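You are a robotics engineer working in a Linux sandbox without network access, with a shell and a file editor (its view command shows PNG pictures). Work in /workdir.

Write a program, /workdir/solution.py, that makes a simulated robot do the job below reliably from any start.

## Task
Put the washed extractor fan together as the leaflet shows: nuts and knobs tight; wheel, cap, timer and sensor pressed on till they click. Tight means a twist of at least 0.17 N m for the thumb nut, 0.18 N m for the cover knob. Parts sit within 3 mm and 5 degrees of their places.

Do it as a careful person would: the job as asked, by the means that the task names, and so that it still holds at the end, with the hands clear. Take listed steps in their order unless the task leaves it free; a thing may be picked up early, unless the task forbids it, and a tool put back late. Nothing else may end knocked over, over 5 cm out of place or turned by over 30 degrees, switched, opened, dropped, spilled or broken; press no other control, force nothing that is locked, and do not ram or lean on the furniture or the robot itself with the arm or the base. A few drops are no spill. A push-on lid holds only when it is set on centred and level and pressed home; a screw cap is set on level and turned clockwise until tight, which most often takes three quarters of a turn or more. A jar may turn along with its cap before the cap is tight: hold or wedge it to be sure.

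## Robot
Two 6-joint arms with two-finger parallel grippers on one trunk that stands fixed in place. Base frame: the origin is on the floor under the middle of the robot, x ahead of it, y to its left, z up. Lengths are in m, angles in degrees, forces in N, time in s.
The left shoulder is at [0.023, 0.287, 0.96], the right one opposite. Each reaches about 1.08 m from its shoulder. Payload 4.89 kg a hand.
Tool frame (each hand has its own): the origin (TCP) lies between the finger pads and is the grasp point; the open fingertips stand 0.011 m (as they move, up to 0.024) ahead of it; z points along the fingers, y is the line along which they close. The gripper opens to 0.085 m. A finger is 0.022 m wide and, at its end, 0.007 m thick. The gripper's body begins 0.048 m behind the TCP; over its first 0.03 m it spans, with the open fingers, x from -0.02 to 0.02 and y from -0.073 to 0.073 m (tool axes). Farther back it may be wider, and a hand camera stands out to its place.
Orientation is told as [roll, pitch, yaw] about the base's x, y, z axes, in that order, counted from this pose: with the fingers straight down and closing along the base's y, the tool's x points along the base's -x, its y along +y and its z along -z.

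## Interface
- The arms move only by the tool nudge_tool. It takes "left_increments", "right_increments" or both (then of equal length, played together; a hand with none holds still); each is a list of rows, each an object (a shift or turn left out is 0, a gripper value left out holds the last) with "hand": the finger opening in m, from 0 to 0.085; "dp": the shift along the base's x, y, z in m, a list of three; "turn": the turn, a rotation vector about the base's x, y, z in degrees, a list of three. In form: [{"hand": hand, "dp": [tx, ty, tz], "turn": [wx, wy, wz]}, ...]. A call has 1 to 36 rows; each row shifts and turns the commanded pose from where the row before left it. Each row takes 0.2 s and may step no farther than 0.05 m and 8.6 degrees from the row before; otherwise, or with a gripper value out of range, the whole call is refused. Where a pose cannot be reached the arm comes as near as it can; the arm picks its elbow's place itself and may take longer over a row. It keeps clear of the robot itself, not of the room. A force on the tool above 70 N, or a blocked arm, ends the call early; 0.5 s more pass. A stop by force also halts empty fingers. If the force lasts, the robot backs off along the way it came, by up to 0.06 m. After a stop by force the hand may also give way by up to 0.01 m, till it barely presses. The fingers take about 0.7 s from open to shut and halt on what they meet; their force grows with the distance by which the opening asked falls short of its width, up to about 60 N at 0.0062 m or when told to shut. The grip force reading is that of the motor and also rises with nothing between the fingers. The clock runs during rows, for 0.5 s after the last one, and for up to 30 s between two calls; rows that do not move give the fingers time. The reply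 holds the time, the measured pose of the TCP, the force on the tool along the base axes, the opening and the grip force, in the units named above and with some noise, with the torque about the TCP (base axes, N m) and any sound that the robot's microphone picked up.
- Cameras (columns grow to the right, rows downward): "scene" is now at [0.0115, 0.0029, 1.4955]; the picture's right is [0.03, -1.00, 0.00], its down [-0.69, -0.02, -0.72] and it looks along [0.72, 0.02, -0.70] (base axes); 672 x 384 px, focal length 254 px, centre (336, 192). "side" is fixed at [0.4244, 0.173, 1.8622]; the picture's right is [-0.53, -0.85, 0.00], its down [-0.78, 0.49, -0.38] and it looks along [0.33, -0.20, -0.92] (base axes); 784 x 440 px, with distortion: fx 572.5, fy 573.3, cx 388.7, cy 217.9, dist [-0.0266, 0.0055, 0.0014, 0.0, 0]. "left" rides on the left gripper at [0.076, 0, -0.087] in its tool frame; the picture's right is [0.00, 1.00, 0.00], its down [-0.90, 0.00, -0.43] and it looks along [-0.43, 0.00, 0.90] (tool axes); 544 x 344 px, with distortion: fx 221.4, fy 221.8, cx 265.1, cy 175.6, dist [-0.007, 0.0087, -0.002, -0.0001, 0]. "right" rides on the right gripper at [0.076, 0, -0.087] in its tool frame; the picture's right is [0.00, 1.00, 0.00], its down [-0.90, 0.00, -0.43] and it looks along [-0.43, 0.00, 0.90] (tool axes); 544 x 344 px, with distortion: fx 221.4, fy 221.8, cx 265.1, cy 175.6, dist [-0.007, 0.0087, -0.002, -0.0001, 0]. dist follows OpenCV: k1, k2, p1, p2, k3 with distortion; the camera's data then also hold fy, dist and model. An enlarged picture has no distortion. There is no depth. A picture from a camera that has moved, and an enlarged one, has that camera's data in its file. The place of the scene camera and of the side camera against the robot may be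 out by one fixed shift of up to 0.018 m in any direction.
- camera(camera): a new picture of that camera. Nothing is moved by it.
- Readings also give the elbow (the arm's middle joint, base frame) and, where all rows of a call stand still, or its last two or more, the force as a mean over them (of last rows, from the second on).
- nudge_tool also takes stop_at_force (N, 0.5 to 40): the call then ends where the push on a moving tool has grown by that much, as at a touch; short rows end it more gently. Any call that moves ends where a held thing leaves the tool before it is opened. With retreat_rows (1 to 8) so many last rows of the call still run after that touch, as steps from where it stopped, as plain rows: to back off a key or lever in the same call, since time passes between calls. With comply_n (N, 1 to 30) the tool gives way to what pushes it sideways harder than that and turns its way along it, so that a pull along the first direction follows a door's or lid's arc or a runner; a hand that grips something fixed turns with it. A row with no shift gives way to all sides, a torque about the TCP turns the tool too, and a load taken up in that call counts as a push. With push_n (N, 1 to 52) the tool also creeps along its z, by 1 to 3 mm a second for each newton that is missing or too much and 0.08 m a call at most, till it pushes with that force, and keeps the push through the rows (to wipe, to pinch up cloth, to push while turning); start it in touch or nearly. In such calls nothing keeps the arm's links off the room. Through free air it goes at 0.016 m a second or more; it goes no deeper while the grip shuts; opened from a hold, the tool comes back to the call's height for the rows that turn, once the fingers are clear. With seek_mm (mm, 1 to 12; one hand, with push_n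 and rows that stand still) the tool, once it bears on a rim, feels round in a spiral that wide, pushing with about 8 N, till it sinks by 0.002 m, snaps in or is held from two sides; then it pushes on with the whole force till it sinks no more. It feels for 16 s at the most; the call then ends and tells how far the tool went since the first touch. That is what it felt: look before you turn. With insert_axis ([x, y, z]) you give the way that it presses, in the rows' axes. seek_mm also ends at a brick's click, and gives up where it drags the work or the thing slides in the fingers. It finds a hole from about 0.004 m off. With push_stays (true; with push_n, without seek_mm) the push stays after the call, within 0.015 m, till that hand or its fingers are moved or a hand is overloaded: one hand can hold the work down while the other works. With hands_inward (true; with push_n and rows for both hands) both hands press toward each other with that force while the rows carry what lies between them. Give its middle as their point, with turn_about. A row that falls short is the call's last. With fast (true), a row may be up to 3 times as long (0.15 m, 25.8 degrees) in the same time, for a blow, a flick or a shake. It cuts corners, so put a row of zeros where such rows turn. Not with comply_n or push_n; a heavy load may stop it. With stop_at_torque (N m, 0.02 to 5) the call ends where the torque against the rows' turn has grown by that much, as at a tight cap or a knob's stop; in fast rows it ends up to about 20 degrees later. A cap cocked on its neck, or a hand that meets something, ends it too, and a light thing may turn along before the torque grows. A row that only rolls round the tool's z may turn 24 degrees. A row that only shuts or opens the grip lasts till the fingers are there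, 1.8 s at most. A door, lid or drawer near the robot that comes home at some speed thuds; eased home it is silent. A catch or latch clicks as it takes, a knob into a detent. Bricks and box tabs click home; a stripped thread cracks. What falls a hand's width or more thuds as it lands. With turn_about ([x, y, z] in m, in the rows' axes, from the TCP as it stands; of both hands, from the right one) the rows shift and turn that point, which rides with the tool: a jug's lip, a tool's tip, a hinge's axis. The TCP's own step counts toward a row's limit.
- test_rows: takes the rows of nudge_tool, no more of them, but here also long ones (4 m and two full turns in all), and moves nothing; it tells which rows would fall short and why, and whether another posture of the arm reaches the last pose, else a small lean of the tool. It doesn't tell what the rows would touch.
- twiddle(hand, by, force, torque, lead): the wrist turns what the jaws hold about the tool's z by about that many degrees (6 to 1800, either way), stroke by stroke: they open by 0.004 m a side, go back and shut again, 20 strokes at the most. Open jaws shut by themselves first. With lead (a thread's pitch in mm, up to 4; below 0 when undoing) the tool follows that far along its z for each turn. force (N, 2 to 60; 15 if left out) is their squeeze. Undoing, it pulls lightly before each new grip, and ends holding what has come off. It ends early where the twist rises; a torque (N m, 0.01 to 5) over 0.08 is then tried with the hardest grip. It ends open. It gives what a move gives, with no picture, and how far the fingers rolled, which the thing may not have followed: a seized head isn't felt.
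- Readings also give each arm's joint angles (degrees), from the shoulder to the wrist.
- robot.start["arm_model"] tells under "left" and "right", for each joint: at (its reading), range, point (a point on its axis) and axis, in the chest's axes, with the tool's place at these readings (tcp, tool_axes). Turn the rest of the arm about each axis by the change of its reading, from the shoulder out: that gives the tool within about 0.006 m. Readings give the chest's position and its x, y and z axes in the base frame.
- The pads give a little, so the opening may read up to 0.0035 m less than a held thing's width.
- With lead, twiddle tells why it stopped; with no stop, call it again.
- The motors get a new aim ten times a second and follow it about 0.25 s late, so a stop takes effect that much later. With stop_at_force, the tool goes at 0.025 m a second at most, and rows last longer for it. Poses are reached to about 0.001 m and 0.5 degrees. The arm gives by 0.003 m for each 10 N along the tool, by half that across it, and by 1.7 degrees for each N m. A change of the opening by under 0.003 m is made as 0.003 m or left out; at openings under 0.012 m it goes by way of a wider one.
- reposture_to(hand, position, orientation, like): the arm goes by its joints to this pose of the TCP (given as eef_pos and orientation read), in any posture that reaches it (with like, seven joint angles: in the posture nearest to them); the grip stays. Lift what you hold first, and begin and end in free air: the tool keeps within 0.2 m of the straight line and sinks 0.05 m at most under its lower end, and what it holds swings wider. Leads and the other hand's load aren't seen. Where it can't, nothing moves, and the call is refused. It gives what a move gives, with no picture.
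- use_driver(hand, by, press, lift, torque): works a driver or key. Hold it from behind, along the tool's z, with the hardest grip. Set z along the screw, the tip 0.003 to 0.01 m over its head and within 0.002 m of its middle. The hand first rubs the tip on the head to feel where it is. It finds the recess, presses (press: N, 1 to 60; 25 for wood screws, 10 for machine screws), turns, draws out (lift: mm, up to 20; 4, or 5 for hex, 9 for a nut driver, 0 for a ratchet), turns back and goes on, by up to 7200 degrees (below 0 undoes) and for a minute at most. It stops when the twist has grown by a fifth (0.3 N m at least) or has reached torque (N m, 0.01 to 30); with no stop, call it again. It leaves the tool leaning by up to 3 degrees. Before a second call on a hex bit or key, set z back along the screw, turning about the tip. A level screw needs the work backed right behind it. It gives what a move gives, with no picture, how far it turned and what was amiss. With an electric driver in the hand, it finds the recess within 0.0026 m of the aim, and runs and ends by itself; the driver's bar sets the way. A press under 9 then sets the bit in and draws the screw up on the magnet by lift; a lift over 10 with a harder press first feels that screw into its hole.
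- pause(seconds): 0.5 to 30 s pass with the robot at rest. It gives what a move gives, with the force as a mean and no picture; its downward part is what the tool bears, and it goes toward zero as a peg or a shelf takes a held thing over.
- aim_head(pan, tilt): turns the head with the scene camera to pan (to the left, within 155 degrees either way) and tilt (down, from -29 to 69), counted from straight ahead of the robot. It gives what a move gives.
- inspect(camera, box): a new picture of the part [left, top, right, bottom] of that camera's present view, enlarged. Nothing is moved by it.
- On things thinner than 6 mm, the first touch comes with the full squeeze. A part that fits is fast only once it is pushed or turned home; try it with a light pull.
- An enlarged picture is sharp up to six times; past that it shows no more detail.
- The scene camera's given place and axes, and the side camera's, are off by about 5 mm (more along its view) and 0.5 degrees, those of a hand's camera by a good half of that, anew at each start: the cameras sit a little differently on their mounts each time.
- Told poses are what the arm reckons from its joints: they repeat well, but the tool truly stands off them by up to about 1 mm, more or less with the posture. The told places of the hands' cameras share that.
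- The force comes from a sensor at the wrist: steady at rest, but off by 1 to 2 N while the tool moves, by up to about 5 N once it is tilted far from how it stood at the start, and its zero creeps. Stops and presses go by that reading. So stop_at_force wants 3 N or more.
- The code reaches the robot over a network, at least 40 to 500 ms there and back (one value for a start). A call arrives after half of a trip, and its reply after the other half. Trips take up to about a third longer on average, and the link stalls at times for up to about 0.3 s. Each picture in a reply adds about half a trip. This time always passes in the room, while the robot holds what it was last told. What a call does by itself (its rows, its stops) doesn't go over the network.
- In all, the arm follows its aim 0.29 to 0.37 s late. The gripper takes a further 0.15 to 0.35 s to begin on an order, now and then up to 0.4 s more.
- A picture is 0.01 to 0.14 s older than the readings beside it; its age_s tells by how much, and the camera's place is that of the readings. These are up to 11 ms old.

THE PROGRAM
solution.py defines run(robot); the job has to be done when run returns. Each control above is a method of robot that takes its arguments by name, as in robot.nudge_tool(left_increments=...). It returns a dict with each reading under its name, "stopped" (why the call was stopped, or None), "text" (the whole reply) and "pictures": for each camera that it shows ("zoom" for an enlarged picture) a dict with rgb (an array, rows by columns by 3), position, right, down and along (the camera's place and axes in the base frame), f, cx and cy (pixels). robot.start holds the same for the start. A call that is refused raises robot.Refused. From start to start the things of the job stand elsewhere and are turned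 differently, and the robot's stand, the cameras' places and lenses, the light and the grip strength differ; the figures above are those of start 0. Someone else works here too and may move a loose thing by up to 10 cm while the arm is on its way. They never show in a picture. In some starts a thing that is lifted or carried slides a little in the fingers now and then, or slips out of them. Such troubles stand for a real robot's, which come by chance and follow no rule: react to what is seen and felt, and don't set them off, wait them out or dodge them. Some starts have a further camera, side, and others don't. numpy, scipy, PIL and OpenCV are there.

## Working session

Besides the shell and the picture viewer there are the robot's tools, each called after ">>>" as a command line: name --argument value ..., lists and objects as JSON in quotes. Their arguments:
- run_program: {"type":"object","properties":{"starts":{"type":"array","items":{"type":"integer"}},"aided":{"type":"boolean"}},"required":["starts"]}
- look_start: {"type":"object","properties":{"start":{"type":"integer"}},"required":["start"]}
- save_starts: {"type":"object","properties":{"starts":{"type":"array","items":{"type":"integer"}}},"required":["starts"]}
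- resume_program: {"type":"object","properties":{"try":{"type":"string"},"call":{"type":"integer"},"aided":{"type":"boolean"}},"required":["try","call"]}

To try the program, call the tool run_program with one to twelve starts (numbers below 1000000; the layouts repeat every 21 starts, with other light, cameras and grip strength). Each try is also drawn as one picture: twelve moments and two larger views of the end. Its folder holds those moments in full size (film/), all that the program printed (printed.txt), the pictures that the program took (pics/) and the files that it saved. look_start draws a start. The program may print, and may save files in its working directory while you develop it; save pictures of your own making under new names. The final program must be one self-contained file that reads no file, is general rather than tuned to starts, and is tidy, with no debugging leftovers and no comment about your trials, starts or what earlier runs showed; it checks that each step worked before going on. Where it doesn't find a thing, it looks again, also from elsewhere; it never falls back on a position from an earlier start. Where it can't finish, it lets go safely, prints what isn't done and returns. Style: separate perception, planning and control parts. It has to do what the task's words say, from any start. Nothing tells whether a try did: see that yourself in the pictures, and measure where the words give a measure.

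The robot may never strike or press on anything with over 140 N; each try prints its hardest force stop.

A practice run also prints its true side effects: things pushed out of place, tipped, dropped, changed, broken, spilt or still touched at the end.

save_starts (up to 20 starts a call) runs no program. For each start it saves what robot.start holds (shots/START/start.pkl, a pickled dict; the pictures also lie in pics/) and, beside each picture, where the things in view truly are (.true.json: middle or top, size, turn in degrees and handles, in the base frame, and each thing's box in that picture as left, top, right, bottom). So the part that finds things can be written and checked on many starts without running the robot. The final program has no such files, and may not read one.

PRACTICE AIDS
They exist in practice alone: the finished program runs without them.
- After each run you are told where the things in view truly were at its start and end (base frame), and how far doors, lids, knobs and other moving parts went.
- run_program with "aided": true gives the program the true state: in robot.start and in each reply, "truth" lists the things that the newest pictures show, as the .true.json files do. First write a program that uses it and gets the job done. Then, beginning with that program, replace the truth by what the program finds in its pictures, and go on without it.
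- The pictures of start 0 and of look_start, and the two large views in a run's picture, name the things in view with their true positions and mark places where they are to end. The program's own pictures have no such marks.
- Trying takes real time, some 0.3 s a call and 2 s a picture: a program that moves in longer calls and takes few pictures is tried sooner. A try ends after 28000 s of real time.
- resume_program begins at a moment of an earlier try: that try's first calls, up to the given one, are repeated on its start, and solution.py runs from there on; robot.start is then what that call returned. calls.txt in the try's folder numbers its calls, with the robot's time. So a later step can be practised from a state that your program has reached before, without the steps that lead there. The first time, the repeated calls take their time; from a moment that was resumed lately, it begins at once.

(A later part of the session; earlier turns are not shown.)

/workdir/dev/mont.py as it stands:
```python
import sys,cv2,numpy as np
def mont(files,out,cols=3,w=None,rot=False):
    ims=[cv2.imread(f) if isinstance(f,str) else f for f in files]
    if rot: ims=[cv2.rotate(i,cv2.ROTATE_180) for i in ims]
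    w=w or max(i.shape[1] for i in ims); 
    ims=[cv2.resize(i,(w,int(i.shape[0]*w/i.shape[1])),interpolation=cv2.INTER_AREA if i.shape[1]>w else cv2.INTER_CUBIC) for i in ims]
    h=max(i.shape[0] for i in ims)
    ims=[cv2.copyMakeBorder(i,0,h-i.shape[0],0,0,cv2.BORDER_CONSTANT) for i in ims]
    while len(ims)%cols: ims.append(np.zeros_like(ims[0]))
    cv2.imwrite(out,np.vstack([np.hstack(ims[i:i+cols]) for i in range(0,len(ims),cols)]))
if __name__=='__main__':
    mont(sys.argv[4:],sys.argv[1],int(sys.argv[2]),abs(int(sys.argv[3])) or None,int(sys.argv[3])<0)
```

```bash
cd /workdir/dev; cat src/52_relief.py src/50_reach.py src/24_kinds.py
```

```text
# ======================================================================================
# Planning: room for the hand
# ======================================================================================

LEAST_ROOM, AMPLE_ROOM = 2.5 * MM, 4.5 * MM
WRIST_RADIUS = 0.07


def surface_points(hulls, spacing):
    points = []
    for hull in hulls:
        for a, b, c in hull[ConvexHull(hull).simplices]:
            steps = np.linspace(0, 1, int(2 * max(np.linalg.norm([a - b, b - c, c - a], axis=1)) / spacing) + 2)
            u, v = (grid.reshape(-1, 1) for grid in np.meshgrid(steps, steps))
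            points.append(a + u * (b - a) + (1 - u) * v * (c - a))
    points = np.vstack(points)
    return np.vstack(hulls + [points[np.unique(np.round(points / spacing), axis=0, return_index=True)[1]]])


@lru_cache(None)
def hand_points(gap_mm):
    """Points on the fingers, and on the bulkier parts up to the wrist, with the further room each wants."""
    hulls = gripper_shape(gap_mm).hulls
    fittings = [extruded(rectangle(36, 36) + (84, 0), -116, -78) * MM,
                extruded(rectangle(60, 36) + (45, 0), -130, -100) * MM,
                extruded(rectangle(26, 38) + (-42, 0), -126, -84) * MM,
                extruded(ring_points(39, 16), -200, -92) * MM]
    fingers, bulk = surface_points(hulls[1:5], 0.006), surface_points(hulls[:1] + hulls[5:] + fittings, 0.01)
    return np.vstack([fingers, bulk]), np.r_[np.zeros(len(fingers)), np.full(len(bulk), 1.5 * MM)]


@lru_cache(None)
def outer_points(shape):
    return surface_points(shape.hulls, max(shape.radius / 6, 0.008))


def carried(tools, points):
    """Points of the tool's frame for each of a stack of its poses."""
    return points @ tools[:, :3, :3].transpose(0, 2, 1) + tools[:, None, :3, 3]


@lru_cache(256)
def height_patches(shape, pose_bytes):
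    """For each solid of a shape the first cell and the heights of the patch that it stands over."""
    where = np.frombuffer(pose_bytes).reshape(4, 4)
    into, patches = inverse(where), []
    for (outer, inner), hull in zip(shape.solids, shape.hulls):
        cells = Relief.cells(apply(where, hull))
        first, last = cells.min(0), cells.max(0) + 1
        spots = np.mgrid[first[0]:last[0], first[1]:last[1]].reshape(2, -1).T * MM + Relief.CORNER
        starts, rays = apply(into, np.c_[spots, np.zeros(len(spots))]), into[None, :3, 2]
        bottom, top = ray_span(outer, starts, rays)
        hit = bottom < top
        if inner is not None:
            hole_bottom, hole_top = ray_span(inner, starts, rays)
            hit &= (hole_bottom > bottom) | (hole_top < top)
        patches.append((first, np.where(hit, top, 0).reshape(last - first).astype(np.float32)))
    return patches


class Relief:
    """The height of whatever stands on each square millimetre of the table."""

    CORNER, SIZE = np.array([0.3, -0.9]), np.array([1100, 1800])

    def __init__(self, floor, things):
        self.heights = np.full(self.SIZE, floor, np.float32)
        self._widened = {}
        for thing in things:
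            for (row, column), patch in height_patches(thing.kind.shape, thing.pose.tobytes()):
                part = self.heights[row:row + patch.shape[0], column:column + patch.shape[1]]
                np.maximum(part, patch, out=part)

    @classmethod
    def cells(cls, points):
        return np.clip(((points[..., :2] - cls.CORNER) / MM + 0.5).astype(int), 0, cls.SIZE - 1)

    def under(self, points, radius):
        """The greatest height within a radius of each point."""
        stride = 1 if radius < 0.01 else 4
        if radius not in self._widened:
            coarse = cv2.dilate(self.heights, np.ones((stride, stride)), anchor=(0, 0))[::stride, ::stride]
            self._widened[radius] = grown(coarse, round(radius / MM / stride))
        cells = self.cells(points) // stride
        return self._widened[radius][cells[..., 0], cells[..., 1]]

    def room(self, points):
        """How far each point is clear of things, up to 6 mm; room above them counts double."""
        return np.max([np.minimum(radius, 2 * (points[..., 2] - self.under(points, radius)))
                       for radius in (0.001, 0.003, 0.004, 0.006)], 0)

    def wrist_above(self, posture):
        """How far the wrist is above things, for each posture."""
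        return (posture.wrist[..., 2] - WRIST_RADIUS - self.under(posture.wrist, WRIST_RADIUS)).min(1)

    def hand_room(self, tools, posture, gap):
        points, extra = hand_points(round(gap / MM))
        batches = np.array_split(tools, len(tools) // 100 + 1)
        room = np.concatenate([(self.room(carried(batch, points)) - extra).min(1) for batch in batches])
        return np.minimum(room, self.wrist_above(posture))


# ======================================================================================
# Planning: where an arm reaches
# ======================================================================================

ROLL_LIMIT = 165.0

Posture = namedtuple("Posture", "slack roll bearing wrist")
Posture.__doc__ = "Reach to spare, the last joint's turn, the arm's heading, and the middles of the wrist's housings."


class Linkage:
    """The kinematics of one arm with its elbow up; the methods take stacks of tool poses."""

    def __init__(self, model, chest):
        points, axes, tcp = apply(chest, model["point"]), np.array(model["axis"]), apply(chest, model["tcp"])
        self.base = points[0]
        links = np.array([points[3] - points[1], points[4] - points[3]])
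        self.span = np.linalg.norm(np.cross(links, axes[1]), axis=1).sum()
        self.offset = (points[5] - self.base) @ axes[1]
        self.wrist = abs((tcp - points[5]) @ axes[5])
        self.hand = abs((tcp - points[5]) @ axes[6])

    def posture(self, tools):
        ahead = tools[..., :3, 2]
        centre = tools[..., :3, 3] - self.hand * ahead
        away = centre - self.base
        distance = np.maximum(np.hypot(away[..., 0], away[..., 1]), abs(self.offset))
        bearing = np.arctan2(away[..., 1], away[..., 0]) - np.arcsin(self.offset / distance)
        left = np.stack([-np.sin(bearing), np.cos(bearing), np.zeros_like(bearing)], -1)
        outward = unit(np.cross(ahead, left))
        knuckle = centre - self.wrist * outward
        forearm_end = knuckle - self.offset * left
        roll = np.arctan2(*((tools[..., :3, axis] * outward).sum(-1) * sign for axis, sign in ((1, 1), (0, -1))))
        return Posture(self.span - np.linalg.norm(forearm_end - self.base, axis=-1), np.degrees(roll),
                       np.degrees(bearing), np.stack([centre, knuckle, forearm_end], -2))

    def leaned(self, tools, slack=0.008):
        """The poses, with the tool pointed outward where it takes that to reach them."""
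        tools = np.array(tools)
        for _ in range(8):
            posture = self.posture(tools)
            bearing, lean = np.radians(posture.bearing), np.clip(slack - posture.slack, 0, 0.05) / self.hand
            axis = np.stack([np.sin(bearing), -np.cos(bearing), np.zeros_like(bearing)], -1)
            tools[..., :3, :3] = Rotation.from_rotvec(axis * lean[..., None]).as_matrix() @ tools[..., :3, :3]
        return tools

    def slack_for(self, start, end):
        """How much reach to spare on the way between two poses."""
        return np.clip(self.posture(np.array([start, end])).slack.min(), 0.003, 0.008)

    def facing(self, position, roll=0.0):
        """The pose with the fingers straight down and the last joint at this angle."""
        return pose(position, tool_rotation(self.posture(pose(position, TOOL_DOWN)).bearing - roll))

    def tilt_and_yaw(self, tool):
        """A tool's rotation as a lean after a yaw, the yaw counted so that the last joint can follow it."""
        lean, posture = swing(-UP, tool[:3, 2]), self.posture(tool)
        yaw, near = heading(-(lean.T @ tool[:3, 0])), posture.bearing - posture.roll
        return np.r_[turn_vector(lean), near + wrap(yaw - near)]

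    def between(self, start, end, step, turn_step):
        """Poses from one to another, both included, no farther apart than these steps."""
        first, last = self.tilt_and_yaw(start), self.tilt_and_yaw(end)
        shift = end[:3, 3] - start[:3, 3]
        count = math.ceil(max(np.linalg.norm(shift) / step, np.linalg.norm(last - first) / turn_step, 1))
        parts = np.linspace(0, 1, count + 1)
        angles = first + parts[:, None] * (last - first)
        return np.array([pose(start[:3, 3] + part * shift, turn(now[:3]) @ tool_rotation(now[3]))
                         for part, now in zip(parts, angles)])


# ======================================================================================
# The kinds of things on the table
# ======================================================================================

Grip = namedtuple("Grip", "width at across lowest cost")
Grip.__doc__ = "Pads this far apart meet round the point at, closing along across, no lower than lowest."


@dataclass(eq=False)
class Kind:
    """period is the turn after which a thing looks the same (0 if round). lies lists its own
    directions that point down as it is laid out, sides those that do so when it is put on its side.
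    shows is the part of its outline that has to be in sight against the table to find it.
    A reversible thing is the same either way up."""

    name: str
    shape: Shape
    paints: tuple
    period: float
    grips: list = field(default_factory=list)
    lies: tuple = ((0, 0, -1),)
    sides: tuple = ()
    shows: float = 0.7
    faces_robot: bool = False
    reversible: bool = False

    def resting(self, down, yaw, spot):
        """The pose of such a thing with its middle above a spot on a level surface."""
        rotation = rot_z(yaw) @ swing(down, -UP)
        position = spot - rotation @ self.shape.middle
        position[2] = spot[2] - (self.shape.corners @ rotation[2]).min()
        return pose(position, rotation)

    def yaws(self, down, step):
        if self.faces_robot:
            return np.arange(-40, 41, 5)
        period = self.period if abs(down[2]) == 1 else 360
        return np.arange(0, max(period, 1), step)

    @property
    def symmetries(self):
        return [rot_z(angle) for angle in range(0, 360, self.period or 15)]

    @property
    def stances(self):
        """Its own directions that may point down when it is put on the table: upright first, on its head last."""
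        return [-UP, *(symmetry @ side for symmetry in self.symmetries for side in self.sides), UP]

    @property
    def attitudes(self):
        """Rotations that sample all the ways in which it may lie after a fall."""
        around = self.period / 2 + np.arange(0, max(self.period, 1), 45)
        downs = [-UP, UP] + [rot_z(angle) @ rot_y(tilt) @ UP for angle in around for tilt in (45, 90, 135)]
        return [rot_z(yaw) @ swing(down, -UP) for down in downs for yaw in self.yaws(down, 30)]


def grip(width, height, across, lowest, cost=0.0):
    return Grip(width * MM, UP * height * MM, unit(across), lowest * MM, cost)


def grips_round(width, height, lowest, step=15, first=0, cost=0.0):
    return [grip(width, height, rot_z(angle)[:, 0], lowest, cost) for angle in range(first, 180, step)]


X, Y, Z = (1, 0, 0), (0, 1, 0), (0, 0, 1)
ON_A_FLAT = (math.cos(math.pi / 12), math.sin(math.pi / 12), 0)

PLATE = Kind("base plate", plate_shape(), ("grey", "dark", "brown"), 360)
LEAFLET = Kind("leaflet", leaflet_shape(), ("grey", "dark", "blue", "red", "amber", "green", "brown"), 360,
               shows=0.03, faces_robot=True)
MOTOR = Kind("motor", motor_shape(), ("grey", "dark", "amber", "brown"), 180,
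             grips_round(16, 43, 35) + grips_round(6, 70, 54, cost=2))
NUT = Kind("thumb nut", nut_shape(), ("amber",), 30,
           grips_round(24, 8.5, 2.5, 30, 15) + [grip(13, 6.5, Z, 0, cost=2)], sides=(ON_A_FLAT,))
WHEEL = Kind("wheel", wheel_shape(), ("blue",), 0, grips_round(22, 24, 14))
CAP = Kind("cap", cap_shape(), ("red",), 0, grips_round(18, 5, 1.5) + [grip(12, 6, Z, 0, cost=2)], sides=(X,))
SENSOR = Kind("sensor", sensor_shape(), ("amber",), 0,
              grips_round(18, 24, 17) + [grip(18, 10, Y, 17), grip(34, 17, Z, 0)],
              lies=(X, (0, 0, -1)), sides=(X,))
TIMER = Kind("timer", timer_shape(), ("green",), 180,
             [grip(26, 24, Y, 17), grip(36, 24, X, 17), grip(36, 18, Z, 0)],
             lies=(Y, (0, 0, -1)), sides=(Y, X))
FILTER = Kind("filter", filter_shape(), ("grey", "dark"), 180,
              [grip(14, 40, X, 38), grip(60, 40, Y, 38), grip(50, 25, Z, 0, cost=2)],
              sides=(X, Y), reversible=True)
COVER = Kind("cover", cover_shape(), ("grey", "dark"), 180, [grip(13, 110, Y, 102)])
KNOB = Kind("knob", knob_shape(), ("dark",), 30,
            grips_round(29.3, 12, 4, 30, 15) + [grip(20, 10, Z, 0, cost=2)], sides=(ON_A_FLAT,))

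INVENTORY = (PLATE, COVER, LEAFLET, WHEEL, TIMER, CAP, NUT, NUT, SENSOR, FILTER, MOTOR, KNOB, KNOB)


@dataclass(eq=False)
class Thing:
    """One thing and what is known of it. A lost thing keeps the pose that it was last seen in,
    if any; a fallen one may lie in any way; held is its pose in the frame of the tool while a hand has it."""

    kind: Kind
    pose: np.ndarray = None
    lost: bool = True
    fixed: bool = False
    fallen: bool = False
    held: np.ndarray = None

    @property
    def middle(self):
        return apply(self.pose, self.kind.shape.middle)

    @property
    def corners(self):
        return apply(self.pose, self.kind.shape.corners)

    @property
    def floor(self):
        return self.corners[:, 2].min()


@dataclass
class Seat:
    """Where a part belongs on the plate or on another part (mm), and at which yaws. On its way down
    it meets its seat entry mm above that place, and slips on to slip mm above it at most. Then it
    is pressed home by the fingertips, press_gap mm apart, or screwed down to a torque."""

    kind: Kind
    at: tuple
    height: float
    entry: float
    slip: float
    yaws: tuple = tuple(range(0, 360, 15))
    press_gap: float = None
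    long_snap: bool = False
    torque: float = None
    on: Kind = PLATE

    def poses(self, base):
        return np.array([base @ pose(np.r_[self.at, self.height] * MM, rot_z(yaw)) for yaw in self.yaws])


CROSSWISE = (90, -90)
LEAFLET_STEPS = (
    Seat(MOTOR, MOTOR_SEAT, 0, 17, 1.5, CROSSWISE),
    *(Seat(NUT, stud, 32.5, 14.5, 9, torque=0.17) for stud in STUDS),
    Seat(WHEEL, (0, 0), 49, 39, 8, press_gap=13, on=MOTOR),
    Seat(CAP, (0, 0), 81, 7, 4, press_gap=0, on=MOTOR),
    Seat(SENSOR, SENSOR_SEAT, 0, 12.3, 5, press_gap=0),
    Seat(TIMER, TIMER_SEAT, 0, 13, 10, CROSSWISE, press_gap=17, long_snap=True),
    Seat(FILTER, FILTER_SEAT, 0, 15, 1.5, CROSSWISE),
    Seat(COVER, (0, 0), 0, 16.5, 1.5, CROSSWISE),
    *(Seat(KNOB, post, COVER_HEIGHT, 13, 9, torque=0.18) for post in POSTS))
```

```bash
cd /workdir/dev; cat src/35_finding.py src/38_eye.py src/99_debug.py src/00_head.py src/01_trace.py src/02_debug.py; cat build.py; cat e.py
```

```text
# ======================================================================================
# Perception: finding things by their paint and outline
# ======================================================================================

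# log(red / green) and log(blue / green), counted from the table's green
PAINTS = {"table": (0, 0), "grey": (0.13, 0.19), "brown": (0.26, 0.02), "amber": (0.33, -0.62),
          "red": (0.8, 0.1), "blue": (-0.3, 0.5), "green": (-0.45, -0.16)}
DARK = -0.2

Guess = namedtuple("Guess", "score pose shown")


def outline_mask(size, polygons):
    mask = np.zeros((size[1], size[0]), np.uint8)
    for polygon in polygons:
        corners = cv2.convexHull(np.clip(polygon * 8, -1e6, 1e6).round().astype(np.int32))
        cv2.fillConvexPoly(mask, corners, 1, cv2.LINE_8, 3)
    return mask


def grown(mask, by):
    return cv2.dilate(mask, cv2.getStructuringElement(cv2.MORPH_ELLIPSE, (2 * by + 1, 2 * by + 1)))


def large_patches(mask):
    """A mask without its rim, and without the patches that are small beside its largest."""
    _, labels, stats, _ = cv2.connectedComponentsWithStats(cv2.erode(mask.astype(np.uint8), np.ones((7, 7))))
    areas = np.r_[0, stats[1:, cv2.CC_STAT_AREA]]
    return (areas > 0.1 * areas.max())[labels]


def log_colours(picture):
    log = np.log(cv2.GaussianBlur(picture.rgb.astype(np.float32), (0, 0), 0.8) + 8)
    return np.dstack([log[..., 0] - log[..., 1], log[..., 2] - log[..., 1], log.mean(2)])


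def table_colour(picture):
    """The log colour of the table in a picture, or None where too little of it shows."""
    colours = log_colours(picture).reshape(-1, 3)
    green = colours[np.abs(colours[:, 0] + colours[:, 1] + 0.42) < 0.17]
    return np.median(green, 0) if len(green) > 0.08 * len(colours) else None


class PaintMap:
    """The paint of each pixel of a picture, and which pixels known things account for."""

    def __init__(self, picture):
        self.picture = picture
        colours = log_colours(picture) - picture.eye.table
        nearest = np.argmin([np.hypot(colours[..., 0] - r, colours[..., 1] - b) for r, b in PAINTS.values()], 0)
        self.paints = {name: nearest == index for index, name in enumerate(PAINTS)}
        self.paints["dark"] = self.paints["grey"] & (colours[..., 2] < DARK)
        self.paints["grey"] &= ~self.paints["dark"]
        self.table_top = np.argwhere(large_patches(self.paints["table"]))[:, ::-1]
        beyond = grown(outline_mask(picture.size, [self.table_top] if len(self.table_top) else []), 3) == 0
        self.covered = beyond & self.painted(("grey", "brown"))
        self.cover(picture.gripper.hulls, picture.tool, ("grey", "dark", "brown"))

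    def painted(self, paints):
        return np.any([self.paints[name] for name in paints], 0)

    def cover(self, hulls, where, paints, margin=0.004):
        picture = self.picture
        in_camera = inverse(picture.camera) @ where
        hulls = [apply(in_camera, hull) for hull in hulls]
        mask = outline_mask(picture.size, [picture.project(hull) for hull in hulls if hull[:, 2].max() > 0.02])
        distance = max(np.linalg.norm(in_camera[:3, 3]), 0.1)
        self.covered |= grown(mask, 1 + int(margin * picture.f / distance)).astype(bool) & self.painted(paints)

    def layers(self, kind):
        """Per pixel: has the kind's paint, tells against an outline there, and can be judged
        inside an outline and outside it."""
        painted = self.painted(kind.paints)
        against = np.where(painted, 1, 0.5 * ~self.paints["table"]) * ~self.covered
        return np.dstack([painted & ~self.covered, against, ~self.covered, ~(painted & self.covered)]).astype(np.float32)


def patch_middles(paint_maps, kind, centre, span, levels, most):
    """The likeliest middles of a kind's paint and size that is not accounted for, within span of a
    point. Each lies on the one of these levels on which the pictures agree best."""
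    cell = max(min(kind.shape.radius / 6, span / 20), 0.002)
    half, size = int(span / cell) + 1, int(kind.shape.radius / cell) | 1
    owns = [paint_map.layers(kind)[..., 0] for paint_map in paint_maps]
    views = [(paint_map.picture, np.dstack([own, np.ones_like(own)])) for paint_map, own in zip(paint_maps, owns)]
    merits = []
    for level in levels:
        own, count = cv2.split(sum(picture.flattened(layers, (*centre[:2], level), half, cell) for picture, layers in views))
        own = own / np.maximum(count, min(len(views), 2))
        merits.append(cv2.GaussianBlur(own, (0, 0), size / 3) - 0.7 * cv2.GaussianBlur(own, (0, 0), size))
    merit, level = np.max(merits, 0), np.asarray(levels)[np.argmax(merits, 0)]
    rows, columns = np.nonzero((merit == cv2.dilate(merit, np.ones((size, size)))) & (merit > 0.12))
    order = np.argsort(-merit[rows, columns])[:most]
    return np.c_[centre[:2] + (np.c_[columns, rows] - half) * cell, level[rows, columns]][order]


class Search:
    """Slides the outlines of one kind of thing over a picture, flattened onto a level plane."""

    BAND = 4

    def __init__(self, paint_map, kind, floor):
        self.paint_map, self.picture, self.kind, self.floor = paint_map, paint_map.picture, kind, floor
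        self.eye = self.picture.camera[:3, 3]
        self.level = floor + min(kind.shape.middle[2] - kind.shape.corners[:, 2].min(), 0.03)
        self.cell = max(kind.shape.radius / 30, 0.7 * MM)
        self.layers = paint_map.layers(kind)

    def cast(self, points):
        """Where points show on the plane."""
        drop = np.maximum(self.eye[2] - points[:, 2:], 0.25 * (self.eye[2] - self.level))
        return self.eye[:2] + (points[:, :2] - self.eye[:2]) * (self.eye[2] - self.level) / drop

    def slide(self, where, span):
        """The best shift of a pose, by up to span, and how well its outline then matches."""
        middle = apply(where, self.kind.shape.middle)
        polygons = [(self.cast(apply(where, hull)) - middle[:2]) / self.cell for hull in self.kind.shape.hulls]
        corners = np.vstack(polygons)
        centre = np.round((corners.min(0) + corners.max(0)) / 2)
        half, play = int(np.abs(corners - centre).max()) + self.BAND + 2, int(span / self.cell)
        inside = outline_mask((2 * half + 1,) * 2, [polygon - centre + half for polygon in polygons])
        band = grown(inside, self.BAND + 1) - grown(inside, 1)
        spot = np.r_[middle[:2] + centre * self.cell, self.level]
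        own, against, seen, beside = cv2.split(self.picture.flattened(self.layers, spot, half + play, self.cell))

        def share(layer, mask):
            return cv2.matchTemplate(layer, (mask / mask.sum()).astype(np.float32), cv2.TM_CCORR)

        shown = share(seen, inside)
        filled = share(own, inside) / np.maximum(shown, self.kind.shows)
        scores = filled * (1 - (share(against, band) + 0.02) / (share(beside, band) + 0.02))
        _, score, _, at = cv2.minMaxLoc(scores)
        return Guess(score, shifted(where, np.r_[(np.array(at) - play) * self.cell, 0]), shown[play, play])

    def poses_at(self, spot):
        """The poses that match best near a spot, one for each way that the thing may lie."""
        kind, guesses = self.kind, []
        for down in kind.lies:
            tries = [self.slide(kind.resting(down, yaw, np.r_[spot[:2], self.floor]), 0.6 * kind.shape.radius)
                     for yaw in kind.yaws(down, 15)]
            scores = np.array([guess.score for guess in tries])
            peaks = (scores >= np.roll(scores, 1)) & (scores >= np.roll(scores, -1)) & (scores > 0.75 * scores.max())
            guesses += [self.slide(guess.pose, 0.2 * kind.shape.radius) for guess, peak in zip(tries, peaks) if peak]
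        return sorted(guesses, key=lambda guess: -guess.score)

    def find(self, centre, span):
        """For each likely patch within span of a point its poses, the best one first."""
        spots = patch_middles([self.paint_map], self.kind, centre, span, [self.level], 4)
        return list(filter(None, map(self.poses_at, spots)))


class Eye:
    """The camera on one hand, with what is known of its errors: how it is mounted, how it sees
    the table's green, and the bias by which the hand stands off its told place."""

    def __init__(self, robot, arm):
        self.robot, self.arm = robot, arm
        self.mount, self.bias = CAMERA_MOUNT, np.zeros(3)
        self.lens = self._picture(robot.start["pictures"][arm.side])
        self.table = table_colour(self.lens)

    def _picture(self, data):
        return Picture(data, self.arm.reading("eef_pos"), self.arm.gap, self)

    def wide(self):
        picture = self._picture(self.robot.camera(camera=self.arm.side)["pictures"][self.arm.side])
        table = table_colour(picture)
        self.table = self.table if table is None else table
        return picture

    def zoom(self, points, margin):
        """An enlarged picture of some points and so much round them."""
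        size = self.lens.size
        seen = apply(inverse(self.arm.tool @ self.mount), points)
        pixels = np.clip(self.lens.project(seen), 0, size)
        extent = np.ptp(pixels, axis=0) + 2 * margin * self.lens.f / max(np.median(seen[:, 2]), 0.05)
        half = size / 2 * np.clip((extent / size).max(), 1 / 6, 1)
        middle = np.clip((pixels.min(0) + pixels.max(0)) / 2, half, size - half)
        box = [int(round(edge)) for edge in (*(middle - half), *(middle + half))]
        return self._picture(self.robot.inspect(camera=self.arm.side, box=box)["pictures"]["zoom"])


_run, _Picture = run, Picture.__init__
def _init(self, data, told, gap, eye):
    _Picture(self, data, told, gap, eye)
    w = WORLD[0]
    SHOTS.append(dict(pic=data, pos=told, gap=gap, hand=eye.arm.side, mount=eye.mount, bias=eye.bias.copy(), floor=w.floor, truth=TRUTH[0],
        things=[(t.kind.name, None if t.pose is None else t.pose.copy(), t.lost, t.fixed, t.fallen, t.held) for t in w.things]))
Picture.__init__ = _init
WORLD, _World = [None], World.__init__
def _winit(self):
    _World(self); WORLD[0] = self
World.__init__ = _winit
def run(robot):
    t0 = time.time()
    try:
        _run(Recorder(robot))
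    except Exception:
        import traceback; print(traceback.format_exc()[-400:])
    finally:
        pickle.dump(SHOTS, open('log.pkl', 'wb')); open('trace.txt', 'w').write('\n'.join(LOG) + '\n'); print('real', round(time.time() - t0), 'cpu', round(time.process_time()))


SABOTAGE = 0
import random
_carry, DROPPED = Hands.carry, {}
def carry(self, arm, thing, target):
    if SABOTAGE and thing not in DROPPED:
        DROPPED[thing] = rng = random.Random(str(arm.tool.round(4).tolist()))
        if rng.random() < SABOTAGE:
            poses = self.planner(thing).carry(arm, arm.linkage.leaned(target, 0.003))
            rows = [dict(r) for r in arm.rows(poses)] + [dict(STILL) for _ in range(3)]
            at = rng.randrange(1, len(rows) - 3)
            rows[at]["hand"] = min(arm.gap + 0.012, 0.085)
            where = (arm.tool @ thing.held)[:3, 3] + np.sum([r["dp"] for r in rows[:at + 1]], 0)
            arm.play(rows[:at + 4] + [STILL, STILL, {"hand": 0}, STILL])
            trace(0, 'SABOTAGE', thing.kind.name, at, len(rows), where)
            raise Setback("sabotage")
    return _carry(self, arm, thing, target)
Hands.carry = carry
_persist = persist
def persist(hands, step):
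    try: return _persist(hands, step)
    except Setback as setback:
        if not SABOTAGE or getattr(step, 'func', None) is not fit_part: raise
        print('FAILED', step.args[1].kind.name, setback); _persist(hands, lambda: free_hand(hands))
        step.args[1].fixed = True


DRAGTEST = 0
if DRAGTEST:
    def _run(robot):
        hands = Hands(robot, World())
        persist(hands, partial(get_ready, hands))
        for thing in hands.world.things[3:10] + hands.world.things[11:12] + hands.world.things[1:2]:
            try:
                hands.look_round(thing.middle); hands.examine(thing, thing.middle)
                before = thing.middle
                drag(hands, thing); planned = thing.middle - before
                hands.find_again(thing)
                print(thing.kind.name, 'planned', (planned / MM).round(), 'went', ((thing.middle - before) / MM).round(), 'up', thing.pose[2, 2].round(2))
            except Setback as setback:
                print(thing.kind.name, setback)
        withdraw(hands)
"""Puts the extractor fan together as its leaflet shows.

The parts of the program, in their order:
  geometry and models  what the fan's parts and the gripper look like
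  perception           finding and measuring them in the pictures of the hand cameras
  planning             reach, clearance, grasps and paths
  control              moving the arms, and the skills built on that
  the job              the leaflet's steps, each one checked
"""

import math
import re
from collections import namedtuple
from dataclasses import dataclass, field
from functools import cached_property, lru_cache, partial
from itertools import product

import cv2
import numpy as np
from scipy.spatial import ConvexHull
from scipy.spatial.transform import Rotation


class Setback(Exception):
    """A step did not go as planned."""


TRACE = 2
LOG = []
_print = print
def print(*a): LOG.append(' '.join(map(str, a))); _print(*a)
def trace(level, *items):
    if level <= TRACE:
        LOG.append(' '.join(map(str, ('  ' * level + f'[{len(SHOTS) - 1}]', *(f'{i:.2f}' if isinstance(i, (float, np.floating)) else np.array2string(i, precision=4 if np.abs(i).max() < 1.5 and i.size == 3 else 2, suppress_small=True, max_line_width=200) if isinstance(i, np.ndarray) else i for i in items)))))
import pickle, time
STEPS = 99
SHOTS = []
class Recorder:
    def __init__(self, robot): self._r = robot
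    def __getattr__(self, name):
        f = getattr(self._r, name)
        if name not in ('camera', 'inspect'): return f
        def g(**k):
            r = f(**k); TRUTH[0] = r.get('truth'); return r
        return g
TRUTH = [None]
import glob,sys,re
src=''.join(open(f).read() for f in sorted(glob.glob('/workdir/dev/src/*.py')))
for a in sys.argv[1:]:
    k,v=a.split('='); src,n=re.subn(rf'(?m)^{k} = .*$',f'{k} = {v}',src,count=1); assert n,k
compile(src,'s','exec'); open('/workdir/solution.py','w').write(src); print(len(src.split('\n')),'lines')
from dv import *
import dv,re; dv.TRACE=1
def replay(run,pat,name,nth=0):
    T=open(f'/workdir/runs/{run}/trace.txt').read(); T=T[T.index(pat):]
    i=int(re.search(r'\[(\d+)\] suspects '+name,T)[1]); L=load(run)
    W,_=state(L[i]); W.table_corners=pickle.load(open('worlds.pkl','rb'))[int(run[9:])%21][1]
    eye=FakeEye(); eye.mount,eye.bias=L[i]['mount'],L[i]['bias']
    pics=[mkpic(L[j],eye) for j in (i-2,i-1,i)]
    th=next(t for t in W.things if t.kind.name==name and t.lost)
    dv._print(run,name,'last',th.middle,[(t['centre']) for t in L[i]['truth'] if name in t['name']])
    sp=W.suspects(th,pics,TABLE_MIDDLE,TABLE_SPAN,W.floor+np.arange(0.005,0.15,0.01)); dv._print(sp)
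    return W,th,L,i,eye,sp
if __name__=='__main__':
  for run in ('030_start11','030_start5'):
    W,th,L,i,eye,sp=replay(run,'SABOTAGE cover','cover'); dv.LOG.clear()
    dv._print(W.examine(th,[mkpic(L[j],eye) for j in (i+1,i+2,i+3)],sp[0])); dv._print('\n'.join(l[:150] for l in dv.LOG[:3]))
  replay('030_start9','SABOTAGE knob','knob'); replay('030_start2','SABOTAGE filter','filter'); replay('030_start5','SABOTAGE filter','filter')
```

```bash
cd /workdir/dev; cat t_carry.py; cat drops.py | head -60; ls /workdir; ls /workdir/runs 2>/dev/null | tail -30
```

```text
from mc import *
k=int(sys.argv[1]); ims=[]
for step in range(11):
    W,th,seat=world_at(k,step)
    for n in range(4):
        tr=Planner(W,ARMS,th).transfer(W.seat_poses(seat)); arm=tr.arm
        arm.tool,arm.gap=th.pose@tr.grasp,tr.width; th.held=inverse(tr.grasp)
        end=arm.linkage.leaned(tool_for(th,tr.goal,seat.entry+10 if tr.seats else 22),0.003)
        t0=time.time(); pl=Planner(W,ARMS,th); poses=np.array(pl.carry(arm,end)); dt=time.time()-t0
        load=apply(th.held,outer_points(th.kind.shape)); at=carried(poses,load); low=(at[...,2].min(1)-W.floor)/MM
        dv._print(th.kind.name,arm.side[0],f'{dt:.1f}s risk {pl._fall_risk(poses,load):.1f}',' '.join(f'{h:.0f}' for h in low))
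        if tr.seats:
            im=cv2.cvtColor(np.clip((pl.relief.heights-W.floor)/0.16*255,0,255).astype(np.uint8),cv2.COLOR_GRAY2BGR)
            for c,h in zip(Relief.cells(at.mean(1)),low): cv2.circle(im,(int(c[1]),int(c[0])),4,(0,int(np.clip(255-h*1.7,0,255)),int(np.clip(h*1.7+30,0,255))),-1)
            ims.append(cv2.resize(im[250:750,400:1350][::-1,::-1],None,fx=.55,fy=.55,interpolation=cv2.INTER_AREA))
        th.pose,th.held=tr.goal,None
        if tr.seats: break
ims.append(ims[0]*0); cv2.imwrite('/tmp/a.png',np.vstack([np.hstack(ims[i:i+3]) for i in (0,3,6,9)]))
import re,glob,sys
pat=sys.argv[1]; kind=sys.argv[2] if len(sys.argv)>2 else 'both'
for f in sorted(glob.glob(f'/workdir/runs/{pat}/trace.txt')):
    L=open(f).read().split('\n'); part=None
    for i,l in enumerate(L):
        m=re.search(r'\] plan ([a-z ]+?) (left|right).* to (\[.*?\]) .*(True|False)',l)
        if m: part=m[1]; goal=m[3]; seats=m[4][0]
        ev=None
        if 'SABOTAGE' in l and kind!='real':
            m=re.search(r'SABOTAGE [a-z ]+ (\d+) (\d+) (\[.*\])',l); ev=f'S {m[1]}/{m[2]} at {m[3]}'
        elif 'left the tool' in l and 'SABOTAGE' not in ''.join(L[i+1:i+2]) and kind!='sab':
            m=re.search(r'(left|right) [\d.]+ (\d+) .*?(\[.*?\]).*row (\d+)',l); ev=f'R {m[4]}/{m[2]} tcp {m[3]}'
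        if ev:
            out='?'; ex=''
            for k in L[i+1:]:
                m=re.search(r'examine '+part+r' (\[.*?\]) down (\[.*?\]) low (\S+) support (\S+)',k)
                if m and not ex: ex=f"-> {[round(float(x),2) for x in m[1][1:-1].split()]} dz {float(m[2][1:-1].split()[2]):.1f} low {float(m[3]):.0f} sup {m[4]}"
                if 'DONE '+part in k: out='ok'; break
                if k.startswith(('FAILED','Giving')): out=k[:6]+k[-24:]; break
                if ('SABOTAGE' in k or 'left the tool' in k) and k is not L[i+1]: out='(again)'; break
            print(f.split('/')[3][:3]+'/'+f.split('/')[3][9:],part[-6:],seats,re.sub(r'(\d\.\d\d)\d+',r'\1',re.sub(r' +',' ',ev)),ex,out)
dev
pics
runs
shots
solution.py
start0
027_start18
027_start19
027_start2
027_start3
027_start5
028_start13
028_start15
028_start17
028_start24
028_start25
028_start28
028_start3
028_start34
028_start36
028_start38
028_start4
028_start7
029_start17
029_start4
029_start9
030_start0
030_start1
030_start10
030_start11
030_start12
030_start2
030_start5
030_start6
030_start8
030_start9
```

```bash
cd /workdir/dev; python drops.py '02[278]*' real | cut -c1-150; python t_carry.py 3 | cut -c1-170
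```

```text
022/10 motor T R 7/20 tcp [ 0.88 -0.13 0.85] -> [0.94, -0.2, 0.78] dz -1.0 low 0 sup 0.65 (again)
022/10 motor T R 6/19 tcp [ 0.88 -0.13 0.85] -> [0.93, -0.2, 0.78] dz -1.0 low 0 sup 0.70 ok
022/10 sensor F R 26/41 tcp [ 0.67 -0.30 0.84] -> [0.73, -0.26, 0.75] dz -0.0 low 0 sup 0.52 ok
022/12 wheel T R 3/3 tcp [0.76 0.01 0.87]  ok
022/12 cover T R 12/26 tcp [0.80 0.20 1.01] -> [0.83, 0.27, 0.8] dz -1.0 low 0 sup 0.90 ok
027/13 timer F R 28/39 tcp [ 0.71 -0.14 0.89] -> [0.75, -0.42, 0.76] dz 1.0 low -1 sup 0.83 ok
027/13 filter T R 13/22 tcp [0.71 0.02 0.94] -> [0.57, -0.1, 0.81] dz 0.1 low 39 sup 0.34 Givinglter, cover, knob, knob.
027/15 mb nut T R 10/14 tcp [ 0.81 -0.08 0.85] -> [0.76, -0.16, 0.75] dz 0.0 low 0 sup 0.77 Givinglter, cover, knob, knob.
027/19 timer F R 11/35 tcp [ 0.63 -0.01 0.84 ] -> [0.58, -0.02, 0.76] dz 1.0 low -2 sup 0.78 (again)
027/19 timer T R 8/24 tcp [ 0.68 -0.08 0.92] -> [0.7, -0.08, 0.75] dz -0.0 low -0 sup 0.81 ok
027/3 motor T R 6/16 tcp [ 0.90 -0.16 0.87] -> [0.95, -0.2, 0.78] dz -1.0 low 1 sup 0.76 ok
027/3 wheel T R 8/17 tcp [ 0.92 -0.05 0.89] -> [0.94, -0.04, 0.76] dz -1.0 low -0 sup 0.85 ok
028/15 cover T R 9/26 tcp [0.86 0.23 1.00] -> [0.88, 0.26, 0.8] dz -1.0 low 0 sup 0.87 ok
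028/25 sensor F R 24/39 tcp [ 0.76 -0.17 0.84] -> [0.8, -0.14, 0.75] dz 0.0 low 1 sup 0.60 ok
028/25 filter T R 11/35 tcp [ 0.82 -0.09 0.94] -> [0.79, -0.1, 0.75] dz -0.0 low -0 sup 0.75 Givinglter, cover, knob, knob.
028/28 timer F R 18/20 tcp [ 0.82 -0.27 0.79] -> [0.84, -0.26, 0.76] dz -1.0 low 0 sup 0.82 ok
028/3 wheel T R 5/5 tcp [0, 0, -1]  ok
028/4 sensor T R 15/23 tcp [0.84 0.09 0.91] -> [0.81, 0.0, 0.79] dz -0.0 low 39 sup 0.69 Givinglter, cover, knob, knob.
motor r 0.5s risk 12.3 0 19 39 39 52 52 52 86 86 86 86 86 86 86 86 68 51 51
thumb nut r 0.8s risk 18.5 0 16 32 48 65 65 65 65 65 65 65 65 65 65 65 52 85 86 86 86 86 86 86 81 81
thumb nut r 0.9s risk 16.2 0 15 15 15 40 40 40 40 40 40 40 40 40 40 40 44 54 54 85 86 86 86 86 86 86 81 81
wheel r 0.9s risk 26.9 0 17 34 52 69 86 86 126 127 127 127 127 127 127 127 127 122 122
cap r 1.3s risk 26.2 0 15 15 15 15 15 15 15 15 15 15 15 15 15 15 15 29 39 50 52 70 111 126 127 127 127 127 127 127 122 122
sensor l 0.2s risk 7.0 0 17 34 51 51 51 51 51 39 39 39 44 44 44 44 44 44 33 22 22
sensor l 0.2s risk 5.2 0 16 31 47 47 44 41 39 18 17 16 15 15 15 32 33 35 38 38 38 22 22
sensor r 0.5s risk 13.5 0 16 32 49 65 81 81 81 94 94 94 94 94 94 78 62 46 46
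timer r 0.2s risk 10.2 0 15 31 46 62 62 59 56 53 51 48 17 16 15 15 15 42 58 60 62 65 67 67 67 52 37 22 22
timer r 0.4s risk 9.8 0 16 31 47 62 62 62 62 62 56 47 47 47 47 47 47 47 47 47 47 47 47 47
filter r 0.4s risk 11.9 0 15 15 15 15 49 49 49 49 49 49 49 49 49 49 49 49 49 49 49 49
cover l 0.3s risk 48.6 0 19 39 39 73 73 114 152 152 152 152 152 152 152 152 152 152 152 152 135 118 101 84 67 50 50
knob r 1.0s risk 42.3 0 14 29 29 29 32 92 131 132 138 138 138 144 152 152 152 152 152 152 152 147 147
knob r 1.3s risk 50.5 0 15 15 15 15 15 15 15 15 15 27 53 97 138 138 138 138 152 152 152 152 152 152 152 147 147
```

```bash
cd /workdir/dev; cat src/22_models.py; cat dv.py | head -60
```

```text
# ======================================================================================
# Models of the fan's parts (mm, from the middle of each one's underside) and of the gripper
# ======================================================================================

PLATE_SIZE, PLATE_HEIGHT, COVER_HEIGHT = np.array([176, 236]), 24, 99.5
MOTOR_SEAT, SENSOR_SEAT, TIMER_SEAT, FILTER_SEAT = (0, 16), (52, 78), (50, -60), (-38, -52)
STUDS = ((42, 16), (-42, 16))
POSTS = ((0, 92), (0, -92))


def plate_shape():
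    """The base plate on its battens, from the middle of its top face."""
    shape = Shape(3).prism(rectangle(*PLATE_SIZE), -4.5, 0, trim=2)
    for side in (90, -90):
        shape.prism(rectangle(209.5, 29.5) + (0, side), -PLATE_HEIGHT, -4.5, trim=1)
    for at in STUDS:
        shape.turned([(6.1, 0), (6.1, 30.5), (3, 30.5), (3, 46), (2, 47)], at, rims=[0, 1, 4])
    for at in POSTS:
        shape.turned([(7.8, 0), (6.6, 97), (3, 97), (3, 112), (2, 113)], at, rims=[0, 1, 4])
    shape.turned([(27.9, 0), (27.9, 6)], MOTOR_SEAT, bore=24.7, rims=[1])
    shape.turned([(12.3, 0), (12.3, 12.3)], SENSOR_SEAT)
    shape.prism(rectangle(33, 43) + TIMER_SEAT, 0, 13, trim=1)
    return shape.prism(rectangle(67.4, 21.4) + FILTER_SEAT, 0, 15, trim=1)


def motor_shape():
    shape = Shape().turned([(24, 0), (24, 30)]).circle(24, 9).circle(24, 20.5)
    shape.prism(rectangle(22, 106), 30, 32.5, foot=False).circle(3.7, 32.5, (0, 42)).circle(3.7, 32.5, (0, -42))
    return shape.turned([(8, 32.5), (8, 49), (3, 49), (3, 87), (2, 88)], rims=[0, 1, 4])


def nut_shape():
    shape = Shape(1).turned([(7, 0), (7, 3.5)], rims=[0])
    return shape.prism(ring_points(12.45, 12), 3.5, 13).circle(3.4, 13).circle(3.4, 0)


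def wheel_shape():
    shape = Shape(2).turned([(46, 0), (46, 3)], rims=[0]).turned([(46, 20), (46, 22.5)], bore=40.9, rims=[1])
    shape.solid(ring_points(44, 24), 3, 20, cavity=ring_points(35, 24))
    return shape.turned([(11, 3), (11, 32)], bore=3.1, rims=[1])


def cap_shape():
    return Shape(1).turned([(9, 0), (9, 7.5), (8, 11.2), (5, 12)], rims=[0, 2])


def sensor_shape():
    shape = Shape(1).turned([(7.7, 0), (9, 1), (9, 31.3), (6.7, 34)], rims=[0, 3])
    for stripe in (21.6, 24.6, 27.6):
        shape.circle(9, stripe - 0.37).circle(9, stripe + 0.37)
    return shape


def timer_shape():
    return Shape(1).block((36, 26, 34), 0, 2).turned([(6.1, 34), (6.1, 36)])


def filter_shape():
    shape = Shape().block((14, 60, 50), 0, 1.5)
    for x in (7, -7):
        shape.polygon([(x, 25, 5), (x, 25, 45), (x, -25, 45), (x, -25, 5)])
    return shape


def cover_shape():
    shape = Shape(3).prism(rectangle(224, 164), 0, COVER_HEIGHT, trim=2).block((66, 13, 21), 95.5, 2)
    return shape.circle(3.45, COVER_HEIGHT, (92, 0)).circle(3.45, COVER_HEIGHT, (-92, 0))


def knob_shape():
    shape = Shape(1).turned([(9, 0), (9, 6)], rims=[0]).prism(ring_points(15, 12), 6, 17)
    return shape.prism(ring_points(12, 12), 17, 20, foot=False)


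def leaflet_shape():
    """A card that leans back on a strut; it faces along -x."""
    face = [(-96, 210, 2), (-96, -210, 2), (70, -210, 265), (70, 210, 265)]
    return Shape(6).polygon(face, trim=5).convex(face + [(96, 210, 0), (96, -210, 0)])


FINGER_WIDTH = 22 * MM
WIDEST_GAP = 85 * MM
CAMERA_MOUNT = pose([0.076, 0, -0.087], rot_z(90) @ rot_x(-25.46))


def tip_reach(gap):
    """How far the fingertips stand ahead of the tool's origin."""
    return float(np.interp(gap, [0.025, 0.05, 0.07, WIDEST_GAP], [0.024, 0.021, 0.0165, 0.011]))


@lru_cache(None)
def gripper_shape(gap_mm):
    """Fingers, linkages and palm in the tool's frame."""
    half, tip = gap_mm / 2, tip_reach(gap_mm * MM) / MM
    knuckle = 64 + 9 * gap_mm / 85
    slabs = [(11, [(half, tip), (half + 7, tip), (half + 7, tip - 38), (half, tip - 38)]),
             (11, [(half + 7, tip - 4), (half + 13, tip - 7), (half + 13, tip - 42), (half + 7, tip - 42)]),
             (13.5, [(half + 7, tip - 28), (half + 29, tip - 41), (half + 31, tip - 50), (half, tip - 45)]),
             (13.5, [(half + 18, tip - 46), (half + 31, tip - 46), (knuckle, -58), (knuckle, -78), (40, -78)]),
             (19.5, [(half, tip - 40), (half + 14, tip - 38), (half + 16, tip - 48), (24, -60), (4, -56)])]
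    shape = Shape().solid(rectangle(39, 84), -80, -48)
    for width, outline in slabs:
        for side in (1, -1):
            shape.convex([(x, side * y, z) for y, z in outline for x in (width, -width)])
    return shape
import pickle,glob,sys,time,os,json
sys.path.insert(0,'/workdir/dev')
from mont import mont
_src=''.join(open(f).read() for f in sorted(glob.glob('/workdir/dev/src/*.py')) if '99_' not in f)
open('/tmp/all.py','w').write(_src)
exec(compile(_src,'/tmp/all.py','exec'))
np.set_printoptions(precision=3,suppress=True,linewidth=200)
def big(pic,scale): return cv2.resize(pic.rgb[:,:,::-1],None,fx=scale,fy=scale,interpolation=cv2.INTER_CUBIC)
def draw(im,pic,shape,T,screens=(),col=(0,255,255)):
    scale=im.shape[1]/pic.size[0]
    _,px,_,_=visible_wires(pic,shape,T,screens)
    for p in (px+0.5)*scale-0.5: cv2.circle(im,(int(p[0]*16),int(p[1]*16)),12,col,-1,cv2.LINE_AA,4)
    return im
def drawhulls(im,pic,shape,T,col=(0,255,255)):
    scale=im.shape[1]/pic.size[0]
    for h in shape.hulls:
        px=np.clip((pic.project(apply(T,h))+.5)*scale-.5,-9e3,9e3)
        cv2.polylines(im,[cv2.convexHull(px.astype(np.int32))],True,col,1,cv2.LINE_AA)
    return im
NAMES={'fan motor':'motor','thumb nut':'nut','shaft cap':'cap','filter cassette':'filter','humidity sensor':'sensor','blower wheel':'wheel','timer module':'timer','cover knob':'knob','fan cover':'cover','leaflet':'leaflet'}
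def truepose(t):
    n=NAMES[t['name']]; c=np.array(t['centre']); h=t['size'][2]/2
    if n=='timer' and t['tilt']>80: return pose(c,rot_z(t['yaw']+180)@rot_x(-90))@pose([0,0,-.017])
    if n=='sensor' and t['tilt']>80: return pose(c,rot_z(t['yaw'])@rot_y(90))@pose([0,0,-.017])
    return pose([c[0],c[1],0.74 if abs(c[2]-h-0.74)<0.0012 else c[2]-h],rot_z(t['yaw']+(90 if n=='leaflet' else 0)))
def survey_log(k): return pickle.load(open(f'/workdir/runs/014_start{k}/log.pkl','rb'))
def alltruth(L):
    return list({(t['name'],tuple(t['centre'])):t for e in L for t in e['truth']}.values())
KINDS={'motor':MOTOR,'nut':NUT,'cap':CAP,'filter':FILTER,'sensor':SENSOR,'wheel':WHEEL,'timer':TIMER,'knob':KNOB,'cover':COVER,'leaflet':LEAFLET}
class FakeEye:
    def __init__(s): s.mount=CAMERA_MOUNT; s.table=None; s.bias=np.zeros(3)
def mkpic(e,eye,gap=0.085):
    p=Picture(e['pic'],e['pos'],e.get('gap',gap),eye)
    if 'dist' in e['pic']:
        c=table_colour(p)
        if c is not None: eye.table=c
    return p
PCOL={'table':(0,90,0),'grey':(200,200,200),'dark':(60,60,60),'brown':(60,100,150),'amber':(0,200,255),'red':(0,0,255),'blue':(255,0,0),'green':(0,255,0)}
def paintim(M):
    im=np.zeros(M.covered.shape+(3,),np.uint8)
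    for n,c in PCOL.items(): im[M.paints[n]]=c
    im[M.covered]=(120,0,120); return im
def load(run): return pickle.load(open(glob.glob(f'/workdir/runs/{run}*/log.pkl' if 'start' not in run else f'/workdir/runs/{run}/log.pkl')[0],'rb'))
def state(e,table=None):
    W=World(); W.floor=e['floor']
    for t,(n,p,lost,fixed,fallen,held) in zip(W.things,e['things']): t.pose,t.lost,t.fixed,t.fallen,t.held=(None if p is None else p.copy()),lost,fixed,fallen,held
    eye=FakeEye(); eye.mount,eye.bias,eye.table=e['mount'],e['bias'].copy(),table
    W.table_corners=np.array([[.6,-.7],[.6,.7],[1.3,.7],[1.3,-.7]])
    return W,mkpic(e,eye)
class FArm:
    def __init__(s,h,tool=None):
        st=pickle.load(open(f'/workdir/shots/0/start.pkl','rb')); s.side=h; s.linkage=Linkage(st['arm_model'][h],pose(st['chest position'])); s.tool=tool
def overlay(e,scale=1,W=None):
    W0,p=state(e); W=W or W0; im=big(p,scale)
    for t in W.things:
        if not t.lost:
            T=t.pose if t.held is None else p.tool@t.held
            draw(im,p,t.kind.shape,inverse(p.camera)@T,W.screens(p,t,T))
    return im
```

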